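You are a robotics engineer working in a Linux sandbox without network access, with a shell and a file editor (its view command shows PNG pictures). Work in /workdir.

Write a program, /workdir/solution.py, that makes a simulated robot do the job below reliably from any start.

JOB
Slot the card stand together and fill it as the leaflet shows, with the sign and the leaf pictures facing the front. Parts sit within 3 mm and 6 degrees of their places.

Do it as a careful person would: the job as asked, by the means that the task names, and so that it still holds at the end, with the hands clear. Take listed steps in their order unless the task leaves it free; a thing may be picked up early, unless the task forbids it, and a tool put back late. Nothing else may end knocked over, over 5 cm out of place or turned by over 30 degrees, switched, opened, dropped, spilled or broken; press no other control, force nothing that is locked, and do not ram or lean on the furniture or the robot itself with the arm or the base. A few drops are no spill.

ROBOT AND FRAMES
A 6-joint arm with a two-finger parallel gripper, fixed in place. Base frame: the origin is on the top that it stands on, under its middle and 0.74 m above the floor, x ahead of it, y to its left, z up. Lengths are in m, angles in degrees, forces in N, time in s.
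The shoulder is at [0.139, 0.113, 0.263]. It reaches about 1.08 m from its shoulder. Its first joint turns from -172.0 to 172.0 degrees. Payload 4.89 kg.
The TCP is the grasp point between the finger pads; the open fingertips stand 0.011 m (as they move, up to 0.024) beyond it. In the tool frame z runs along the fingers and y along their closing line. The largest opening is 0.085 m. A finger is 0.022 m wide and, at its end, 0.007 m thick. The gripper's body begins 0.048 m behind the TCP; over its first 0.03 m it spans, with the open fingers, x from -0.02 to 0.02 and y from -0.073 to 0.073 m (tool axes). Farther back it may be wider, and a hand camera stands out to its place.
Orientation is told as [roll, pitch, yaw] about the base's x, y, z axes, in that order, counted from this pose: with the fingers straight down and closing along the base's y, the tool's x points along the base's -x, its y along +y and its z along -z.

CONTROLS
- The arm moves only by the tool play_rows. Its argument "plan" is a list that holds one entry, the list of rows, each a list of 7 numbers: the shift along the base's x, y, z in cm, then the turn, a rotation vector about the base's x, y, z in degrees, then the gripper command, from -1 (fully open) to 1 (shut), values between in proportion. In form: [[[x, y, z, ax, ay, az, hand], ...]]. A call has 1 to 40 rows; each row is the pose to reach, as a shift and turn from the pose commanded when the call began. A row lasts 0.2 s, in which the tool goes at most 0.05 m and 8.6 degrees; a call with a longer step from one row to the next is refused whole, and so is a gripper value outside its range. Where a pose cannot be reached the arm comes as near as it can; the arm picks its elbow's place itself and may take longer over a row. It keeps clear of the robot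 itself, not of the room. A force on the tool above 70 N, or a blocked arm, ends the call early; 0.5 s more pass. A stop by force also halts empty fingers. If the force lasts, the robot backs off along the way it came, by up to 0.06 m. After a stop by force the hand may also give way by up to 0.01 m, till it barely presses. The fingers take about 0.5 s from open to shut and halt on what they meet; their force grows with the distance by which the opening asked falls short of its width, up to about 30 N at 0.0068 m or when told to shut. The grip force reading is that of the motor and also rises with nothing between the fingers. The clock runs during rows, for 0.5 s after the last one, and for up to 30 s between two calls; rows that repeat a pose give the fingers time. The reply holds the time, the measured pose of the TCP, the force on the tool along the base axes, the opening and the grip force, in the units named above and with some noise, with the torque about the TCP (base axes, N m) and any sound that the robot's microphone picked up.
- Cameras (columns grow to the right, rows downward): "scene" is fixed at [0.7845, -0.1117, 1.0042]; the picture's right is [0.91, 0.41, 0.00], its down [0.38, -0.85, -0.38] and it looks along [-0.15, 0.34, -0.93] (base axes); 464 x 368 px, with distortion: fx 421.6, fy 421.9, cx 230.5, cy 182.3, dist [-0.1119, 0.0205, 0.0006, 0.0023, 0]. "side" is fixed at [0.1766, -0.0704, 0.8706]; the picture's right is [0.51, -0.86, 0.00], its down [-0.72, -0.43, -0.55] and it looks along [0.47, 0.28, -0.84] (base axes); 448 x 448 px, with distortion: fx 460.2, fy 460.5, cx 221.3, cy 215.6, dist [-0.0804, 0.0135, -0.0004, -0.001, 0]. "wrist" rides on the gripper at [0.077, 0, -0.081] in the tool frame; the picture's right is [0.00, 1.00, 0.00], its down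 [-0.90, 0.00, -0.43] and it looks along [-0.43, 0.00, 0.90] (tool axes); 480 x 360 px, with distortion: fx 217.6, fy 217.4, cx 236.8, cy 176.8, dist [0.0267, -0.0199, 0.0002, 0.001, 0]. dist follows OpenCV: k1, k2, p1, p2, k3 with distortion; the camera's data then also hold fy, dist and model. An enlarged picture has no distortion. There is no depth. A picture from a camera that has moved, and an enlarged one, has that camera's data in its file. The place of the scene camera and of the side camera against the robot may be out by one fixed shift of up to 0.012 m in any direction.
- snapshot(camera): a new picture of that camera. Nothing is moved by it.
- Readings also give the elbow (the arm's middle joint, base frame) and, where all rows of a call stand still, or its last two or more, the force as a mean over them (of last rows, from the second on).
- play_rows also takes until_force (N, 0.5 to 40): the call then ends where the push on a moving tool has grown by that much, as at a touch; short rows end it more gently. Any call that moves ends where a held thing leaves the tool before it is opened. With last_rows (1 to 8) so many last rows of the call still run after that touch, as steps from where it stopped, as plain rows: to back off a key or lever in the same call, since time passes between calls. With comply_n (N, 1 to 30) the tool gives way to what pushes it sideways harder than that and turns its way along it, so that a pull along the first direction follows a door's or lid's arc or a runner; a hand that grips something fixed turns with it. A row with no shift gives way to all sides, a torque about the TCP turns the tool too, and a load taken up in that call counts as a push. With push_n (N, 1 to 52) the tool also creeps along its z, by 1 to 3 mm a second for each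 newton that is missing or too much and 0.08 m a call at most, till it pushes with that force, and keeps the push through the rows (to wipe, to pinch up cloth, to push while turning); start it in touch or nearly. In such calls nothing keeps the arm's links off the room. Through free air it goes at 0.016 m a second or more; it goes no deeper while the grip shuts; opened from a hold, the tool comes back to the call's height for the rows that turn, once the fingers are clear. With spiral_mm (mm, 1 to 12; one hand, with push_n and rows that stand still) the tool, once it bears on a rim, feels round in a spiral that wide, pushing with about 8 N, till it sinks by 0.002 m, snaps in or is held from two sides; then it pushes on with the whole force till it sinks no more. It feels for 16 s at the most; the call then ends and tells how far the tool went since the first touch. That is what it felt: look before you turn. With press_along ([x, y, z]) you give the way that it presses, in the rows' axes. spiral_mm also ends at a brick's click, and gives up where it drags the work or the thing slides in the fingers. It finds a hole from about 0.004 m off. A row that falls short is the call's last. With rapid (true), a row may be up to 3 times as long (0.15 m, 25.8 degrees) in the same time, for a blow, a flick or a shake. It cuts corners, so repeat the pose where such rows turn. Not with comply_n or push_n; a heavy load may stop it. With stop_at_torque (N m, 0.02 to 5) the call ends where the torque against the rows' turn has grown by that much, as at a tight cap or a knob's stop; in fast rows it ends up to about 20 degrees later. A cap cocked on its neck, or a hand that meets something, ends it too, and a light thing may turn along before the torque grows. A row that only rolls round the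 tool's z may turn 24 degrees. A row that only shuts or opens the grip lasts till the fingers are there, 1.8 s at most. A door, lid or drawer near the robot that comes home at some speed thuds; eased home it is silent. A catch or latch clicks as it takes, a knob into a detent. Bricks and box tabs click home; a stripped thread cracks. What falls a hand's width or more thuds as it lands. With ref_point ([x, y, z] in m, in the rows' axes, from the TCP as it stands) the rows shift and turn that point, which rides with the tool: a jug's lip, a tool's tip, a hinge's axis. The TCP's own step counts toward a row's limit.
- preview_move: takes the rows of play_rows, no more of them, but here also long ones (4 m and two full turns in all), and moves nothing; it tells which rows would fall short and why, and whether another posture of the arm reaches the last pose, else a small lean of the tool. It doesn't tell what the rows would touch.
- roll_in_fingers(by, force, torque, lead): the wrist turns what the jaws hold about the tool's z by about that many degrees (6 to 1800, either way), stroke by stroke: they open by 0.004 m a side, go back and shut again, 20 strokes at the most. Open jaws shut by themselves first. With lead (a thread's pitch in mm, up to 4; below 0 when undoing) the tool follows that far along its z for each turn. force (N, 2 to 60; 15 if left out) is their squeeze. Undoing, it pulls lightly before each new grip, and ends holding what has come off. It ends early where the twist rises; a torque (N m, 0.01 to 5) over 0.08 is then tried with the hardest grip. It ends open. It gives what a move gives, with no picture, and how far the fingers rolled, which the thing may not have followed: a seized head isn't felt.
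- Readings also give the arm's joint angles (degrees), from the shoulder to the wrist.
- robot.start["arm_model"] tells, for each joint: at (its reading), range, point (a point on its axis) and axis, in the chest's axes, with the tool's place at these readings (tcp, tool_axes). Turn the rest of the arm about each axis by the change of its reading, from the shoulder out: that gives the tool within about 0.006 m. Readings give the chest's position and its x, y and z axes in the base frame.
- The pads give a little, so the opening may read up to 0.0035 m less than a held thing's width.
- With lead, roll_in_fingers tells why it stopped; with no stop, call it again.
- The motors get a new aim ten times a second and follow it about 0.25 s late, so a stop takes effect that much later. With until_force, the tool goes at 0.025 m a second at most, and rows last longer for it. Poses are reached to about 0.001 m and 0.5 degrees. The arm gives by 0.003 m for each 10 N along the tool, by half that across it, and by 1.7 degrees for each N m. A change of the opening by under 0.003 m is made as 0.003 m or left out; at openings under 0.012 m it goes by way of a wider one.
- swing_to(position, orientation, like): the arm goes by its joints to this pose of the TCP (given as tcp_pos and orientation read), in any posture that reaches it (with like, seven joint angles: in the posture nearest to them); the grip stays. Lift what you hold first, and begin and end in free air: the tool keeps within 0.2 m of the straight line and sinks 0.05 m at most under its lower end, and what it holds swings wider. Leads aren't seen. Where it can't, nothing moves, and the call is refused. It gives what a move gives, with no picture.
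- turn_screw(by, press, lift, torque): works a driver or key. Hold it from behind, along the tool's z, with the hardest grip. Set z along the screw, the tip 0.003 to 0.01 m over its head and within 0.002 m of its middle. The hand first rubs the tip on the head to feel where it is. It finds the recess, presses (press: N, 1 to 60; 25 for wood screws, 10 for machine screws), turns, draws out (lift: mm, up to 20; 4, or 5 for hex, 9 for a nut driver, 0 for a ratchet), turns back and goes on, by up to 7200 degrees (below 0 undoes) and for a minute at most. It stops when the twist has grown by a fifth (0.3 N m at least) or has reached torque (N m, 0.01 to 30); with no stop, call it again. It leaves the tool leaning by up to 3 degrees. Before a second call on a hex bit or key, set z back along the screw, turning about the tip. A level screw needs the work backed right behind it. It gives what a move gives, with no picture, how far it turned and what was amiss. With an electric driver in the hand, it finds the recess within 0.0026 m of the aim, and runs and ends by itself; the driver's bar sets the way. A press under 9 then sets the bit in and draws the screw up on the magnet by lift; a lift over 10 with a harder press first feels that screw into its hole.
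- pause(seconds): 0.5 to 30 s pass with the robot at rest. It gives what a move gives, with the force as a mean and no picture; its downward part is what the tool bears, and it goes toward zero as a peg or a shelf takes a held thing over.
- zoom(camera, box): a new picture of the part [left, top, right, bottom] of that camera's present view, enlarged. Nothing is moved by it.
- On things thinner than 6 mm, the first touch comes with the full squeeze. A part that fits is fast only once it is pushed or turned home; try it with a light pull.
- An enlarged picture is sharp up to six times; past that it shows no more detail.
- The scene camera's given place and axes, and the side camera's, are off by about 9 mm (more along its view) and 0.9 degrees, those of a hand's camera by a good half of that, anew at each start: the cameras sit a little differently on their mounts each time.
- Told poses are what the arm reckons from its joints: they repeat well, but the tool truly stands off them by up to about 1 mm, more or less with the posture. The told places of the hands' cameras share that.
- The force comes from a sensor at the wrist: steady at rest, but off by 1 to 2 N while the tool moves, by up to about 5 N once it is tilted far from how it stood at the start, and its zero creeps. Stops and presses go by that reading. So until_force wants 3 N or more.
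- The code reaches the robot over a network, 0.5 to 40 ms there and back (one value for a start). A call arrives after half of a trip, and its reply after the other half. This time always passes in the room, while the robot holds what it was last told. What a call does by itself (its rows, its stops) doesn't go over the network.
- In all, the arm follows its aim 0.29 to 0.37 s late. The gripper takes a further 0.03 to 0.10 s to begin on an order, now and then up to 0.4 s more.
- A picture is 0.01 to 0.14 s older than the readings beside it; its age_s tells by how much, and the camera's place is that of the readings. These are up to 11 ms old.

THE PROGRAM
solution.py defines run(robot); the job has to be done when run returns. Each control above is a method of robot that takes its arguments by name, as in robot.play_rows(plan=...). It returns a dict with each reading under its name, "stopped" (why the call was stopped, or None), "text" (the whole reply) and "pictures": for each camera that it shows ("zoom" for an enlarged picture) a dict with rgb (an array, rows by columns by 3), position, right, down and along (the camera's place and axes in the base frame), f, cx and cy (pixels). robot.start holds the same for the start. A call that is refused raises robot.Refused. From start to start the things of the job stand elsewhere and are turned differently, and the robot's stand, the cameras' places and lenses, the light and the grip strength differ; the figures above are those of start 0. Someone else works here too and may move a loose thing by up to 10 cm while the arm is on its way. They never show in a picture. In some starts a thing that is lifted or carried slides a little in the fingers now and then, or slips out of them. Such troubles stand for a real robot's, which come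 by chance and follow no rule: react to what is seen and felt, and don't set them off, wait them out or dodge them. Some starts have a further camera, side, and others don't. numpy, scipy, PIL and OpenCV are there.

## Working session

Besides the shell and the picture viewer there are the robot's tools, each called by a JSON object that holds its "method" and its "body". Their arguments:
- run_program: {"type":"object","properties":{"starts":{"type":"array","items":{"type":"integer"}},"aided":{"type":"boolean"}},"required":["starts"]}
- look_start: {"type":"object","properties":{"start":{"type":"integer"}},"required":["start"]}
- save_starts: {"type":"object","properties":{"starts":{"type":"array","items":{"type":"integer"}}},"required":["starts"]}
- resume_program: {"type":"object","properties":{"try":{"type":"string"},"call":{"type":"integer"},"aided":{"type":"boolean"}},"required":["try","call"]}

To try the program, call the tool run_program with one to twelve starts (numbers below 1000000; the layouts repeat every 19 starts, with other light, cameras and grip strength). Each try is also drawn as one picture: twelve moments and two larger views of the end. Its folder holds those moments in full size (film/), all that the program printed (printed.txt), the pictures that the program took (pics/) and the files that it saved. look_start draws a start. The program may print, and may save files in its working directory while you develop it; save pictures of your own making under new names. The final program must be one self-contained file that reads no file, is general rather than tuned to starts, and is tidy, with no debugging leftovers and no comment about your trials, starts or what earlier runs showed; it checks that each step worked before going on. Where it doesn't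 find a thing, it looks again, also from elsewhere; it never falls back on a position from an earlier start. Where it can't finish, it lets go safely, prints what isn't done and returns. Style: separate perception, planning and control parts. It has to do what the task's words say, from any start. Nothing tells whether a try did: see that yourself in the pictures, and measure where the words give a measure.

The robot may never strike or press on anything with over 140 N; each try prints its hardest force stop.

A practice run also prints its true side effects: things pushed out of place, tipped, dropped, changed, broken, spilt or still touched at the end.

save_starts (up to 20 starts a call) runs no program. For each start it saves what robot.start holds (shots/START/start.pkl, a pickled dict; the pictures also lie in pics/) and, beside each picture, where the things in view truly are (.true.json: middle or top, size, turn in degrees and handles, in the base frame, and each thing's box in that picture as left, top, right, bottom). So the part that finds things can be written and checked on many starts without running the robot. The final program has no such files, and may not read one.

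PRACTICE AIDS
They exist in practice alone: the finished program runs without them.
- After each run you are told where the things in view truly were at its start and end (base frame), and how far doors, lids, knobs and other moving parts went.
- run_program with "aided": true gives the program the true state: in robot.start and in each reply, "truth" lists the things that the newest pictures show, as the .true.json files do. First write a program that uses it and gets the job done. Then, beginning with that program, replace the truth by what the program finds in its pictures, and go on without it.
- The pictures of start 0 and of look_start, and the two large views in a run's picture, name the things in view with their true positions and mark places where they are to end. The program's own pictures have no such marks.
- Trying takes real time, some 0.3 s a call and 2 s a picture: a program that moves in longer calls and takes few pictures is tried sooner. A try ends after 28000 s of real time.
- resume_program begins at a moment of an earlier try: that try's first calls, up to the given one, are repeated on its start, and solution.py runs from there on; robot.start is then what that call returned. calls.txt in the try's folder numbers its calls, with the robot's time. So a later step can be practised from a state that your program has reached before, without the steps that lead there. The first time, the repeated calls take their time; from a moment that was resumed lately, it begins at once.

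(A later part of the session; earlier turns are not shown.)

```bash
cd /workdir && cat src/6_control.py src/7_job.py
```

```text
# ======================================================================================
# Control: the arm and its camera
# ======================================================================================

class Setback(Exception):
    """A step didn't work, and may work when it is begun anew."""


class Arm:
    """Moves the tool by poses in the base frame and keeps the newest reading."""
    MOST_ROWS = 40

    def __init__(self, robot):
        self.robot = robot
        self.kinematics = Kinematics(robot.start)
        self.reading = robot.start
        self.opening = self.width

    @property
    def tool(self):
        return pose(self.reading["tcp_pos"]) @ orientation_of(self.reading)

    @property
    def width(self):
        return self.reading["width"]

    def play(self, poses, **options):
        """Play the poses as rows. Returns whether they ran to their end."""
        command = float(np.clip(1 - 2 * self.opening / FULL_OPENING, -1, 1))
        start = self.tool
        for first in range(0, len(poses), self.MOST_ROWS):
            chunk = poses[first:first + self.MOST_ROWS]
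            rows = [[*(100 * (goal[:3, 3] - start[:3, 3])).tolist(),
                     *(turn_of(goal @ inverse(start)) / DEG).tolist(), command] for goal in chunk]
            self.reading = self.robot.play_rows(plan=[rows], **options)
            if self.reading["stopped"]:
                return False
            start = chunk[-1]
        return True

    def move(self, *waypoints, step=30 * MM):
        """Move through free air."""
        poses = path_poses(self.tool, waypoints, step, 6 * DEG)
        if not self.play(poses + poses[-1:]):
            raise Setback(self.reading["stopped"])

    def feel(self, goal, force, step=4 * MM):
        """Move slowly toward a pose. Returns whether the tool met something on the way."""
        poses = path_poses(self.tool, [goal], step, 3 * DEG)
        return not self.play(poses + poses[-1:], until_force=force)

    def travel(self, goal, height, load=np.zeros((0, 3))):
        """Go to a pose, crossing with the hand and the points of its load above a height."""
        self.move(*route(self.kinematics, self.tool, goal, hand_outline(self.opening, load), height))

    def set_opening(self, opening):
        self.opening = opening
        self.play([self.tool] * 3)


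class Eyes:
    """Takes pictures with the hand camera, and knows how that camera sits on the tool."""

    def __init__(self, robot, arm):
        self.robot, self.arm = robot, arm
        self.sample = robot.start["pictures"]["wrist"]
        self.told = inverse(arm.tool) @ told_pose(self.sample)
        self.camera = self.told

    def view_of(self, picture):
        """The tool's position is taken from the arm's reading, its turn from the finer camera data."""
        tool = told_pose(picture) @ inverse(self.told)
        tool[:3, 3] = self.arm.tool[:3, 3]
        return View(picture, tool, self.camera, finger_solid(self.arm.width))

    def expected(self):
        """The camera as it now stands, without a new picture."""
        return View(self.sample, self.arm.tool, self.camera, finger_solid(self.arm.width))

    def look(self):
        return self.view_of(self.robot.snapshot(camera="wrist")["pictures"]["wrist"])

    def look_at(self, points, margin=15):
        """A picture that is enlarged as far as these points, with a margin in pixels, allow."""
        view = self.expected()
        pixels = np.clip(view.project(points), 0, view.size)
        low, high = pixels.min(0) - margin, pixels.max(0) + margin
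        size = view.size * np.clip(((high - low) / view.size).max(), 1 / 5, 0.95)
        corner = np.clip((low + high - size) / 2, 0, view.size - size)
        box = np.r_[corner, corner + size].round().astype(int).tolist()
        return self.view_of(self.robot.zoom(camera="wrist", box=box)["pictures"]["zoom"])

    def look_at_ends(self, shape):
        """Enlarged pictures of a held plate's ends, with room for it to have slid in the fingers."""
        local = shape.at(inverse(self.arm.tool))
        shown = self.expected().visible(shape) & (local.directions == 1)
        ends = [shape.points[shown & side] for side in (local.points[:, 0] > 0, local.points[:, 0] <= 0)]
        return [self.look_at(np.vstack([end, end - [0, 0, 20 * MM]]), 28) for end in ends if len(end)] or [self.look()]


# ======================================================================================
# Control: the job
# ======================================================================================

class Impasse(Exception):
    """The job can't go on."""


class Job:
    ATTEMPTS, MOVES = 10, 6
    FIRST_HEIGHT = 0.32
    CALIBRATION_VIEWS = [(0.27, 0, 0), (0.27, 0, 25), (0.27, 90, 25), (0.24, 90, -10), (0.27, 45, 20)]
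    SIDES = [[(yaw, lean) for yaw in (75, 60, 45, 30) for lean in (10, 22, 32)],
             [(yaw, lean) for yaw in (5, -20) for lean in (10, 22, 32)],
             [(40, -14), (40, -4), (115, 10), (-50, 15), (40, 42)]]
    OVER_THE_KIT = [(-0.24, -0.02, 0.04), (0.24, -0.02, 0.04), (0, -0.05, 0.04), (0, 0.03, 0.15)]
    AROUND_THE_KIT = [(x, y, 0.04) for y in (0.15, -0.2) for x in (-0.25, 0.25)]
    PUSHES = [(0, 10, 2 * MM), (0, 16, 6 * MM), (2 * MM, 10, 6 * MM), (-2 * MM, 10, 6 * MM)]

    def __init__(self, robot):
        self.robot = robot
        self.arm = Arm(robot)
        self.eyes = Eyes(robot, self.arm)
        self.bench = Bench()
        self.home = self.arm.tool
        self.load = None  # the part in the fingers
        self.grasp = None  # how it was taken
        self.held = None  # its pose in the tool's frame
        self.refusals = 0  # how often it didn't go in since it was taken

    def load_points(self):
        return np.zeros((0, 3)) if self.load is None else apply(self.held, self.load.kind.corners)

    def load_solid(self):
        return Solid() if self.load is None else self.load.shape.solid.at(self.arm.tool @ self.held)

    def go(self, goal):
        height = self.FIRST_HEIGHT if self.bench.base is None else self.bench.top() + HOVER
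        self.arm.travel(goal, height, self.load_points())

    def viewpoints(self, target, choices):
        return viewpoints(self.arm.kinematics, target, yaw_of(self.bench.mat), choices)

    def room(self, part):
        return Room(self.arm.kinematics, self.bench, part)

    # Finding things

    def likely_spots(self):
        """Places to look for the base: those that the fixed cameras suggest, then all in reach."""
        for camera in ("scene", "side"):
            if camera in self.robot.start["pictures"]:
                picture = self.robot.snapshot(camera=camera)["pictures"][camera]
                yield from (spot[:3, 3] for spot in spot_base(self.bench.base_shape, View(picture)))
        for radius, heading in grid([0.72, 0.47], steps(60 * DEG, 20 * DEG)):
            yield np.array([radius * np.cos(heading), radius * np.sin(heading), 10 * MM])

    def find_base(self):
        for spot in self.likely_spots():
            heading = np.arctan2(spot[1], spot[0])
            for tool in viewpoints(self.arm.kinematics, spot, heading, [(0.36, 0, 10), (0.36, 0, 25)])[:1]:
                self.arm.travel(tool, self.FIRST_HEIGHT)
                fit = find_stand(self.bench, [self.eyes.look()], pose(spot), 0.15, UNCALIBRATED)
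                if fit:
                    self.bench.base = self.bench.mat = levelled(fit.pose)
                    return
        raise Setback("the base wasn't found")

    def calibrate(self):
        """Find how the hand camera sits by looking at the base from several sides."""
        bench, sightings, views = self.bench, [], []
        for tool in self.viewpoints(apply(bench.base, [0, 0, BASE_HEIGHT]), self.CALIBRATION_VIEWS):
            self.go(tool)
            view = self.eyes.look_at(apply(bench.base, bench.base_shape.points), margin=22)
            fit = find_stand(bench, [view], bench.base, 0.04, UNCALIBRATED)
            if not fit:
                raise Setback("the base wasn't where it had been")
            sightings.append(fit.pose)
            views.append(view)
        if len(views) < 3:
            raise Setback("the base is out of reach")
        camera, fit = calibrate(bench.base_shape, views, sightings)
        if fit.support < 0.9:
            raise Setback("the views of the base don't agree")
        self.eyes.camera, bench.base, bench.mat = camera, fit.pose, fit.pose

    def look_around(self, points, distance, sides):
        """Views of these points from those sides that the arm reaches, with the fingers kept above the kit."""
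        target, views = (points.min(0) + points.max(0)) / 2, []
        distance = max(distance, self.bench.top() + 0.15 - target[2]) + 0.06 * (self.load is not None)
        for side in sides:
            for tool in self.viewpoints(target, [(distance, yaw, lean) for yaw, lean in side])[:1]:
                self.go(tool)
                views.append(self.eyes.look_at(points, margin=8))
        return views

    def look_over(self, place, height):
        return self.look_around(apply(place, grid([-0.14, 0.14], [-0.13, 0.13], [height])), 0.36, self.SIDES)

    def look_closely(self, part, frame):
        ahead = (yaw_of(frame @ pose(turn=[0, 0, np.pi / 2])) - yaw_of(self.bench.mat)) / DEG
        front = [(ahead + aside, lean) for lean in (15, 0) for aside in (0, 30, -30)] if part.printed else []
        return self.look_around(apply(frame, part.kind.corners), 0.25, self.SIDES + [front])

    def lookouts(self, hints=()):
        """Level poses to search around, with views of each; those near the hinted positions first."""
        mat = self.bench.mat
        hinted = [(*apply(inverse(mat), hint)[:2], 0.04) for hint in hints]
        inner = sorted(self.OVER_THE_KIT, key=lambda spot: math.dist(spot[:2], hinted[0][:2]) if hinted else 0)
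        for x, y, height in inner[:2] + hinted + inner[2:] + self.AROUND_THE_KIT:
            place = mat @ pose([x, y, 0])
            views = self.look_over(place, height)
            if len(views) > 1:
                yield place, views

    def survey(self):
        self.find_base()
        self.calibrate()
        bench = self.bench
        for count, (place, views) in enumerate(self.lookouts(), 1):
            bench.first_views += views
            for part in bench.parts:
                if part.pose is None:
                    part.pose = find_delivered(bench, part, views, place)
                    if part.pose is not None:
                        bench.holders.append((part.kind, levelled(part.pose)))
            if count >= len(self.OVER_THE_KIT) and all(part.pose is not None for part in bench.parts):
                return

    def lose(self, part, *positions):
        """Forget where a part is, and note where to look for it first."""
        part.hints = [*positions, apply(part.pose, part.kind.middle)]
        part.pose = None

    def search(self, part):
        for place, views in self.lookouts(part.hints):
            fit = find_fallen(self.bench, part, views, place)
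            fit = fit and refit_fallen(self.bench, part, fit.pose, self.look_closely(part, fit.pose))
            if fit:
                part.pose, part.hints = fit.pose, []
                return
        raise Impasse(f"the {part.name} wasn't found")

    def sight_stand(self):
        """Measure the stand from where the hand is; if it has been moved, look around for it."""
        bench = self.bench
        view = self.eyes.look_at(apply(bench.base, bench.frame().points), margin=8)
        fit = find_stand(bench, [view], bench.base, 0, held=self.load_solid())
        if fit:
            bench.base = levelled(fit.pose)
            return
        fit = find_stand(bench, self.look_over(bench.base, 0.06), bench.base, 0.16)
        if fit:
            bench.base = levelled(fit.pose)
        raise Setback("the stand wasn't where it had been")

    # Taking and leaving parts

    def holds(self):
        return self.load is not None and -4 * MM < self.arm.width - self.grasp.width < 2.5 * MM

    def pick(self, part, grasp):
        arm = self.arm
        arm.opening = grasp.opening
        self.go(backed_off(part.pose @ grasp.tool, STAND_OFF))
        views = [self.eyes.look_at(apply(part.pose, part.kind.corners))]
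        fit = fit_resting(part.shape, part.pose, views, IN_A_HOLDER, self.bench.things(part).solid)
        if fit.support < 0.55:
            self.lose(part)
            raise Setback(f"the {part.name} wasn't where it had been")
        part.pose = fit.pose
        goal = part.pose @ grasp.tool
        arm.move(backed_off(goal, 45 * MM))
        if arm.feel(goal, 8, step=5 * MM) and gap(arm.tool, goal)[0] > 3 * MM:
            arm.move(backed_off(goal, STAND_OFF))
            self.lose(part)
            raise Setback(f"the fingers met something at the {part.name}")
        arm.move(goal)
        arm.set_opening(0)
        held = inverse(arm.tool) @ part.pose
        self.load, self.grasp, self.held, self.refusals = part, grasp, pinched(held) if grasp.by_faces else held, 0
        if not self.holds():
            raise Setback(f"the fingers missed the {part.name}")
        arm.move(*way_out(self.bench, part, arm.tool, grasp.width), step=8 * MM)

    def let_go(self):
        arm = self.arm
        arm.set_opening(min(max(arm.width, self.grasp.width) + RELEASE, FULL_OPENING))
        self.load = None
        arm.move(backed_off(arm.tool, STAND_OFF / 2), raised(backed_off(arm.tool, STAND_OFF / 2), STAND_OFF / 2))

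    def measure_load(self):
        views = self.eyes.look_at_ends(self.load.shape.at(self.arm.tool @ self.held))
        fit = fit_held(self.load, self.held, views)
        if fit.support > 0.6 and (self.grasp.by_faces or gap(fit.pose, self.held)[1] > 3 * DEG):
            self.held = fit.pose

    def close_in(self, goal):
        """Come to just above a pose in short moves, each of which takes out the error of the last."""
        for above in np.array([12, 7, 4, 2.5]) * MM:
            if self.arm.feel(raised(goal, above), 8, step=5 * MM):
                return

    def set_down(self, place):
        """Leave the load at this pose. Where it bears too high, as on a holder, try a little aside."""
        arm, part = self.arm, self.load
        self.go(raised(place @ inverse(self.held), HOVER))
        self.measure_load()
        goal = place @ inverse(self.held)
        for aside in np.array([0, 1, -1, 2, -2]) * MM:
            target = shifted(goal, aside * place[:3, 1])
            self.close_in(raised(target, HOLDER_HEIGHT + 2 * MM))
            if not arm.feel(raised(target, 4 * MM), 4, step=5 * MM):
                arm.feel(raised(target, -12 * MM), 4, step=1 * MM)
            if arm.tool[2, 3] < goal[2, 3] + 12 * MM:
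                break
        part.pose = place
        self.let_go()
        fit = refit_fallen(self.bench, part, place, self.look_closely(part, place))
        if fit is None:
            self.lose(part)
            raise Setback(f"the {part.name} didn't stay as it was set down")
        part.pose = fit.pose

    def put_aside(self):
        """Set the load down on a free spot, upright if that can be done."""
        room, grasp = self.room(self.load), replace(self.grasp, tool=inverse(self.held))
        attitudes = UPRIGHT + FLAT + ON_END + [self.arm.tool @ self.held]
        places = [place for attitude in attitudes for place in room.on_board(attitude)]
        places = (room.in_holders(np.eye(4)) if self.load.kind is SIDE else []) + places
        place = next((place for place in places if room.allows(place, grasp)), None)
        if place is None:
            raise Impasse(f"there is no room to set the {self.load.name} down")
        self.set_down(place)

    def shove(self, part):
        """Slide a part that the hand can't get at into the open."""
        arm, push = self.arm, self.room(part).shove(part.pose)
        if push is None:
            raise Impasse(f"the hand can't get at the {part.name}")
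        start, end = push
        arm.opening = 0
        self.go(raised(start, STAND_OFF))
        self.lose(part)
        if not arm.feel(start, 6, step=5 * MM):
            arm.feel(end, 8)
        arm.move(raised(blend(arm.tool, start, 0.1), STAND_OFF))

    def fetch(self, part):
        """Take a part so that it can go to its seat, standing it up first if need be."""
        for _ in range(self.MOVES):
            for lost in self.bench.parts:
                if lost.pose is None and (lost is part or lost.hints):
                    self.search(lost)
            if self.bench.is_seated(part, part.pose):
                return
            grasp = self.room(part).seat_grasp(part.pose)
            if grasp:
                self.pick(part, grasp)
                return
            move = next_move(self.arm.kinematics, self.bench, part)
            if move:
                thing, grasp, place = move
                self.pick(thing, grasp)
                self.set_down(place)
            else:
                self.shove(part)
        raise Setback(f"the {part.name} isn't upright yet")

    # Putting parts on the stand

    def seat_tool(self):
        """The tool's pose at which the load is in its seat."""
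        return self.bench.base @ self.load.seat @ inverse(self.held)

    def carry(self):
        """Bring the load over its seat, and measure it and the stand from the same spot."""
        arm = self.arm
        hover = self.load.kind.entry + HOVER
        drop = -(self.load_points() @ self.seat_tool()[2, :3]).min()
        self.go(lifted(arm.kinematics, raised(self.seat_tool(), hover), self.bench.top() + HOVER + drop))
        if arm.tool[2, 3] > self.seat_tool()[2, 3] + hover + 20 * MM:
            self.sight_stand()
            arm.move(raised(self.seat_tool(), hover))
        self.measure_load()
        self.sight_stand()

    def insert(self):
        """Lower the load until it bears. Where that is too high, push harder, then a little aside."""
        arm, part, goal = self.arm, self.load, self.seat_tool()
        self.refusals += 1
        self.close_in(raised(goal, part.kind.entry))
        for aside, force, tolerance in self.PUSHES:
            target = shifted(goal, aside * (self.bench.base @ part.seat)[:3, 0])
            if aside:
                arm.feel(raised(target, arm.tool[2, 3] - goal[2, 3] + 3 * MM), 8)
            if not self.holds():
                raise Setback(f"the {part.name} slipped out")
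            bears = arm.feel(raised(target, -16 * MM), force, step=3 * MM)
            if bears and arm.tool[2, 3] < goal[2, 3] + tolerance:
                return
        arm.move(raised(arm.tool, part.kind.entry), step=8 * MM)
        raise Setback(f"the {part.name} didn't go in")

    def confirm(self, part):
        """See whether a part that has been let go is in its seat; in doubt, look from other sides."""
        seat = part.pose = self.bench.base @ part.seat
        if not (seems_seated(self.bench, part, [self.eyes.look_at(apply(seat, part.kind.corners))])
                or seems_seated(self.bench, part, self.look_closely(part, seat))):
            self.lose(part)
            raise Setback(f"the {part.name} isn't in its place")

    def tidy_hand(self, part):
        """After a setback, keep hold only of this part, and only in a grip that may yet seat it."""
        if self.load is not None and not self.holds():
            self.lose(self.load, self.arm.tool[:3, 3])
            self.let_go()
        if self.load is not None and not (self.load is part and self.grasp.by_faces and self.refusals < 2
                                          and slant(inverse(self.held)) < 45 * DEG):
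            self.put_aside()

    def install(self, part):
        self.tidy_hand(part)
        if self.load is None:
            self.fetch(part)
        if self.load is part:
            self.carry()
            self.insert()
            self.let_go()
            self.confirm(part)
        self.bench.placed.append(part)

    def persist(self, step, *arguments):
        """Do a step, and begin it anew after each setback."""
        for _ in range(self.ATTEMPTS):
            try:
                return step(*arguments)
            except (Setback, self.robot.Refused) as setback:
                print(f"Setback: {setback}")
        raise Impasse("there were too many setbacks")

    def withdraw(self):
        """Set down what is still in the fingers, if need be on the spot, and take the hand away."""
        troubles = Setback, Impasse, self.robot.Refused
        with contextlib.suppress(*troubles):
            if self.holds():
                self.put_aside()
        with contextlib.suppress(*troubles):
            if self.holds():
                self.arm.feel(raised(self.arm.tool, self.bench.floor - self.arm.tool[2, 3]), 4)
                self.let_go()
            self.go(self.home)

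    def run(self):
        bench = self.bench
        try:
            self.persist(self.survey)
            for part in bench.parts:
                self.persist(self.install, part)
        except Impasse as impasse:
            left = ", ".join(part.name for part in bench.parts if part not in bench.placed)
            print(f"Stopped, because {impasse}. Not in place: {left}.")
        finally:
            self.withdraw()


def run(robot):
    Job(robot).run()
```

```bash
cd /workdir && cat rec.py drop.py build.sh tr.sh t45.py t32.py devb.py t30.py
```

```text
# ---- development recorder ----
import pickle as _pk, time as _tm, traceback as _tb
_LOG=[]; _TR=open('trace.txt','w')
np.set_printoptions(precision=2,suppress=True,linewidth=200)
def _f(T): return str(np.r_[T[:3,3]*1000,turn_of(T)/DEG])
def _t(*a): print(f'[{len(_LOG)-1}]',*a,file=_TR,flush=True)
class _Rec:
    def __init__(s, robot):
        s._r=robot; s.start=robot.start; s.Refused=robot.Refused; _LOG.append(('start',{},robot.start))
    def __getattr__(s,n):
        def call(**k):
            r=getattr(s._r,n)(**k); _LOG.append((n,k,r))
            if r.get('stopped') and 'as much as was asked' not in r['stopped']: _t('   STOP',r['stopped'][:150],r.get('tcp_pos'),r.get('force'),r.get('width'))
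            for key in r:
                if 'sound' in key or 'hear' in key: _t('   SOUND',key,r[key])
            return r
        return call
def _wrap(owner,name,post=None,pre=None):
    d=globals() if owner is None else None
    if (name not in d) if owner is None else not hasattr(owner,name): return
    fn=d[name] if owner is None else getattr(owner,name)
    def w(*a,**k):
        c=pre(*a,**k) if pre else None
        try: r=fn(*a,**k)
        except Exception as e:
            _t(name,'RAISED',repr(e)); raise
        if post: post(r,c,*a,**k)
        return r
    if owner is None: d[name]=w
    else: setattr(owner,name,w)
def _ff(f): return 'None' if f is None else f'{f.support:.2f}/{f.count}/{f.merit:.0f}'
_wrap(None,'calibrate',lambda r,c,*a:(np.save('cal.npy',[r[0],r[1].pose]),_t('calibrate',(r[0][:3,3]*1000).round(1),_f(r[1].pose),_ff(r[1]))))
_wrap(None,'find_stand',lambda r,c,b,v,near,ext,*a,**k:_t('  stand',ext,_ff(r),'' if r is None else _f(inverse(near)@r.pose)))
_wrap(None,'fit_held',lambda r,c,p,h,v:_t('  held',_ff(r),len(v),_f(inverse(h)@r.pose)))
def _rel(b,T): return 'None' if T is None else _f(inverse(b.base)@T)
def _att(k,T): return f'c={apply(T,k.middle)*1000} up={T[2,:3]} yaw={yaw_of(T)/DEG:.0f}'
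_wrap(None,'find_delivered',lambda r,c,b,p,*a:r is not None and _t('delivered',p.name,_rel(b,r)))
for _n in ('find_fallen','refit_fallen'): _wrap(None,_n,(lambda n:lambda r,c,b,p,*a:(_t('  ',n,p.name,_ff(r),'' if r is None else _att(p.kind,r.pose),f'{_tm.process_time()-c:.0f}s')))(_n),lambda b,p,*a:(_dump(b,p,a),_tm.process_time())[1])
_DUMP=[]
def _dump(b,p,a):
    _DUMP.append(dict(i=len(_LOG)-1,base=b.base,poses=[q.pose for q in b.parts],placed=len(b.placed),homes=[([SIDE,RAIL,BOX].index(k),T) for k,T in b.holders],part=b.parts.index(p),arg=[x for x in a if isinstance(x,np.ndarray)]))
_wrap(None,'next_move',lambda r,c,k,b,p:_t('  MOVE',None if r is None else (r[0].name,'faces' if r[1].by_faces else 'edges',round(r[1].width*1000),'slants',round(slant(r[0].pose@r[1].tool)/DEG),round(slant(r[2]@r[1].tool)/DEG),'area',round(grip_area(r[0].kind,r[1])*1e6),_att(r[0].kind,inverse(b.base)@r[2])),f'{_tm.process_time()-c:.0f}s'),lambda k,b,p:(_dump(b,p,()),_tm.process_time())[1])
_wrap(Job,'pick',lambda r,c,j,p,g:_t('  picked w',j.arm.width,_f(inverse(c)@p.pose)),lambda j,p,g:(_t('==',p.name,(g.tool[:3,3]*1000).round(),round(slant(g.tool)/DEG)),p.pose)[1])
_wrap(Job,'insert',lambda r,c,j:_t('  insert',len(_LOG)-c,_f(inverse(j.bench.base@j.load.seat)@j.arm.tool@j.held),j.arm.reading['force']),lambda j:len(_LOG))
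_wrap(None,'seems_seated',lambda r,c,b,p,v:_t('  seated',r,len(v)))
_wrap(Room,'shove',lambda r,c,*a:_t('  SHOVE',None if r is None else (_f(r[0]),(r[1]-r[0])[:3,3]*1000)))
_wrap(Job,'let_go',None,lambda j:_t('  let go',j.arm.width,'' if j.load is None else _att(j.load.kind,j.arm.tool@j.held),j.arm.reading['force']))
_fs=fit_resting
def fit_resting(*a,**k):
    import sys
    r=_fs(*a,**k); n=sys._getframe(1).f_code.co_name
    if n not in('<listcomp>','fit_all'): _t('    fit',n,_ff(r),_f(inverse(a[1])@r.pose) if n=='seems_seated' else '')
    return r
for _n in ('install','survey'): _wrap(Job,_n)
_run=run
def run(robot):
    r=_Rec(robot); t=_tm.process_time()
    try: _run(r)
    except Exception: _t(_tb.format_exc()); print(_tb.format_exc()[-400:])
    finally:
        _pk.dump(_LOG,open('log.pkl','wb')); _pk.dump(_DUMP,open('dump.pkl','wb')); print('cpu',round(_tm.process_time()-t),'calls',len(_LOG))

# ---- development: deliberate drops ----
import random as _rnd
_install=Job.install
_PLAN=None
_carry=Job.carry
def _dropping(self):
    global _PLAN
    if _PLAN is None:
        _rnd.seed(int(abs(self.bench.base[0,3])*1e7)+SEED); _PLAN=set(_rnd.sample(range(11),NDROP))
    k=self.bench.parts.index(self.load)
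    if k in _PLAN:
        _PLAN.discard(k); arm=self.arm
        hover=self.load.kind.entry+HOVER; drop=-(self.load_points()@self.seat_tool()[2,:3]).min()
        goal=lifted(arm.kinematics,raised(self.seat_tool(),hover),self.bench.top()+HOVER+drop)
        P=path_poses(arm.tool,route(arm.kinematics,arm.tool,goal,hand_outline(0,self.load_points()),self.bench.top()+HOVER),30*MM,6*DEG)
        n=_rnd.randint(2,len(P)); arm.play(P[:n]+P[n-1:n])
        _t('DROP',self.load.name,n,len(P),arm.tool[:3,3]*1000)
        arm.set_opening(arm.width+8*MM); arm.opening=0; arm.play([arm.tool]*5); raise Setback('dropped')
    _carry(self)
Job.carry=_dropping
SEED,NDROP=0,4
_nm=next_move; _SH=set()
def next_move(k,b,p):
    if SHOVE and p not in _SH and Room(k,b,p).shove(p.pose):
        _SH.add(p); return None
    return _nm(k,b,p)
SHOVE=False
#!/bin/bash
cd /workdir; cat src/[0-9]*.py "$@" > solution.py; python -m py_compile solution.py && wc -l solution.py
#!/bin/bash
grep -v "delivered\|  stand 0\|fit seems\|seated True\|  held 0.[89]\|  held 1\|fit pick 0.[89]\|fit pick 1\|picked w\|  insert [0-9]\|  let go\|RAISED Setback('dropped\|SOUND" runs/$1/trace.txt | cut -c1-170
from devb import *
import sys
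run=sys.argv[1]; R=Run(run); word=sys.argv[2]
for a in sys.argv[3:]:
    i,j=map(int,a.split('-')); print('---')
    for k in range(i,j+1):
        n,kw,r=R.L[k]
        if 'tcp_pos' in r: print(k,n,len(kw['plan'][0]),{x:y for x,y in kw.items() if x!='plan'},r['tcp_pos'],r['orientation'],'F',r['force'],'M',r['moment'],r['width'],(r['stopped'] or '')[:25],[l for l in r['text'].split('\n') if 'sound' in l or 'thud' in l])
        else:
            T=[x for x in r.get('truth',[]) if word in x['name']]; T=sorted(T,key=lambda x:np.linalg.norm(R.tool(k)[:3,3]-x['centre']))[:1]
            print(k,n,[(x['centre'],x['yaw'],x.get('tilt'),x['foot_top_z']) for x in T])
    for l in R.trace.split('\n'):
        if l[:1]=='[' and i<=int(l[1:l.index(']')])<=j and ('held' in l or 'let go' in l or 'picked' in l): print(l)
from devb import *
import sys
for run in sys.argv[1:]:
    R=Run(run); K=Kinematics(R.L[0][2]); seen=set()
    for d in dumped(run):
        b,p=bench_of(R,d)
        if p.pose is None or d['arg']: continue
        key=(p.name,tuple((p.pose[:3,3]*100).round()))
        if key in seen: continue
        seen.add(key); t=time.time()
        print(run,d['i'],p.name,apply(inverse(b.base)@p.pose,p.kind.middle)*1000,p.pose[2,:3],'->',show_move(b,next_move(K,b,p)),round(time.time()-t,1),flush=True)
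from dev import *
import time
def nominal(R,placed=0):
    b=Bench(); b.base=b.mat=R.base
    for p,(x,y,a) in zip(b.parts,[(-135,-24,90),(-190,-24,90),(-295,-150,0),(-295,-90,0),(-295,-30,0),(-295,30,0),(-295,90,0),(305,-93,0),(165,37,0),(165,-93,0),(305,37,0)]):
        p.pose=b.base@pv([x,y,0,0,0,a]); b.holders.append((p.kind,p.pose))
    b.placed=b.parts[:placed]
    return b,Kinematics(R.L[0][2])
def dumped(run):
    return pickle.load(open(f'/workdir/runs/{run}/dump.pkl','rb'))
def _home(e):
    for k in (SIDE,RAIL,BOX):
        if len(k.holder.points)==len(e):
            A,B=k.holder.points,e[:,0]; r,err=Rotation.align_vectors(B-B.mean(0),A-A.mean(0))
            if err<1e-4: T=pose(turn=r.as_rotvec()); T[:3,3]=B.mean(0)-r.apply(A.mean(0)); return k,T
def bench_of(R,d):
    b=Bench(); b.base=d['base']; b.mat=R.base
    for p,T in zip(b.parts,d['poses']): p.pose=T
    b.placed=b.parts[:d['placed']]; b.holders=[([SIDE,RAIL,BOX][k],T) for k,T in d['homes']] if 'homes' in d else [_home(e) for e,s in d['holders']]
    return b,b.parts[d['part']]
def show_move(b,r):
    return None if r is None else (r[0].name,'faces' if r[1].by_faces else 'edges',round(r[1].width*1000),round(slant(r[0].pose@r[1].tool)/DEG),round(slant(r[2]@r[1].tool)/DEG),round(grip_area(r[0].kind,r[1])*1e6),apply(inverse(b.base)@r[2],r[0].kind.middle)*1000,r[2][2,:3])
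from devb import *
for run in ('013_start20','013_start24','013_start25','011_start16','013_start21'):
    R=Run(run); b,K=nominal(R); t=time.time(); out=[]
    for p in b.parts:
        g=Room(K,b,p).seat_grasp(p.pose); out.append(None if g is None else (round(slant(g.tool)/DEG),round(1000*apply(g.tool,[0,0,fingertip(g.width)])[0]),int(g.tool[0,0]>0))); b.placed.append(p)
    print(out,round(time.time()-t,1))
R=Run('013_start20')
for k,T in ((3,pv([-30,-130,3,90,0,0])),(1,pv([-60,-130,3,90,0,0])),(7,pv([0,-110,7.5,90,0,0]))):
    b,K=nominal(R,k); p=b.parts[k]; p.pose=b.base@T
    for n in range(3):
        t=time.time(); g=Room(K,b,p).seat_grasp(p.pose)
        if g: print('  ready'); break
        r=next_move(K,b,p)
        print(p.name,None if r is None else (r[0].name,r[1].by_faces,round(r[1].width*1000),round(slant(r[0].pose@r[1].tool)/DEG),round(slant(r[2]@r[1].tool)/DEG),round(grip_area(r[0].kind,r[1])*1e6),fmt(inverse(b.base)@r[2]),r[1].tool[:3,3]*1000),round(time.time()-t,1))
        if r is None: break
        r[0].pose=r[2]
```

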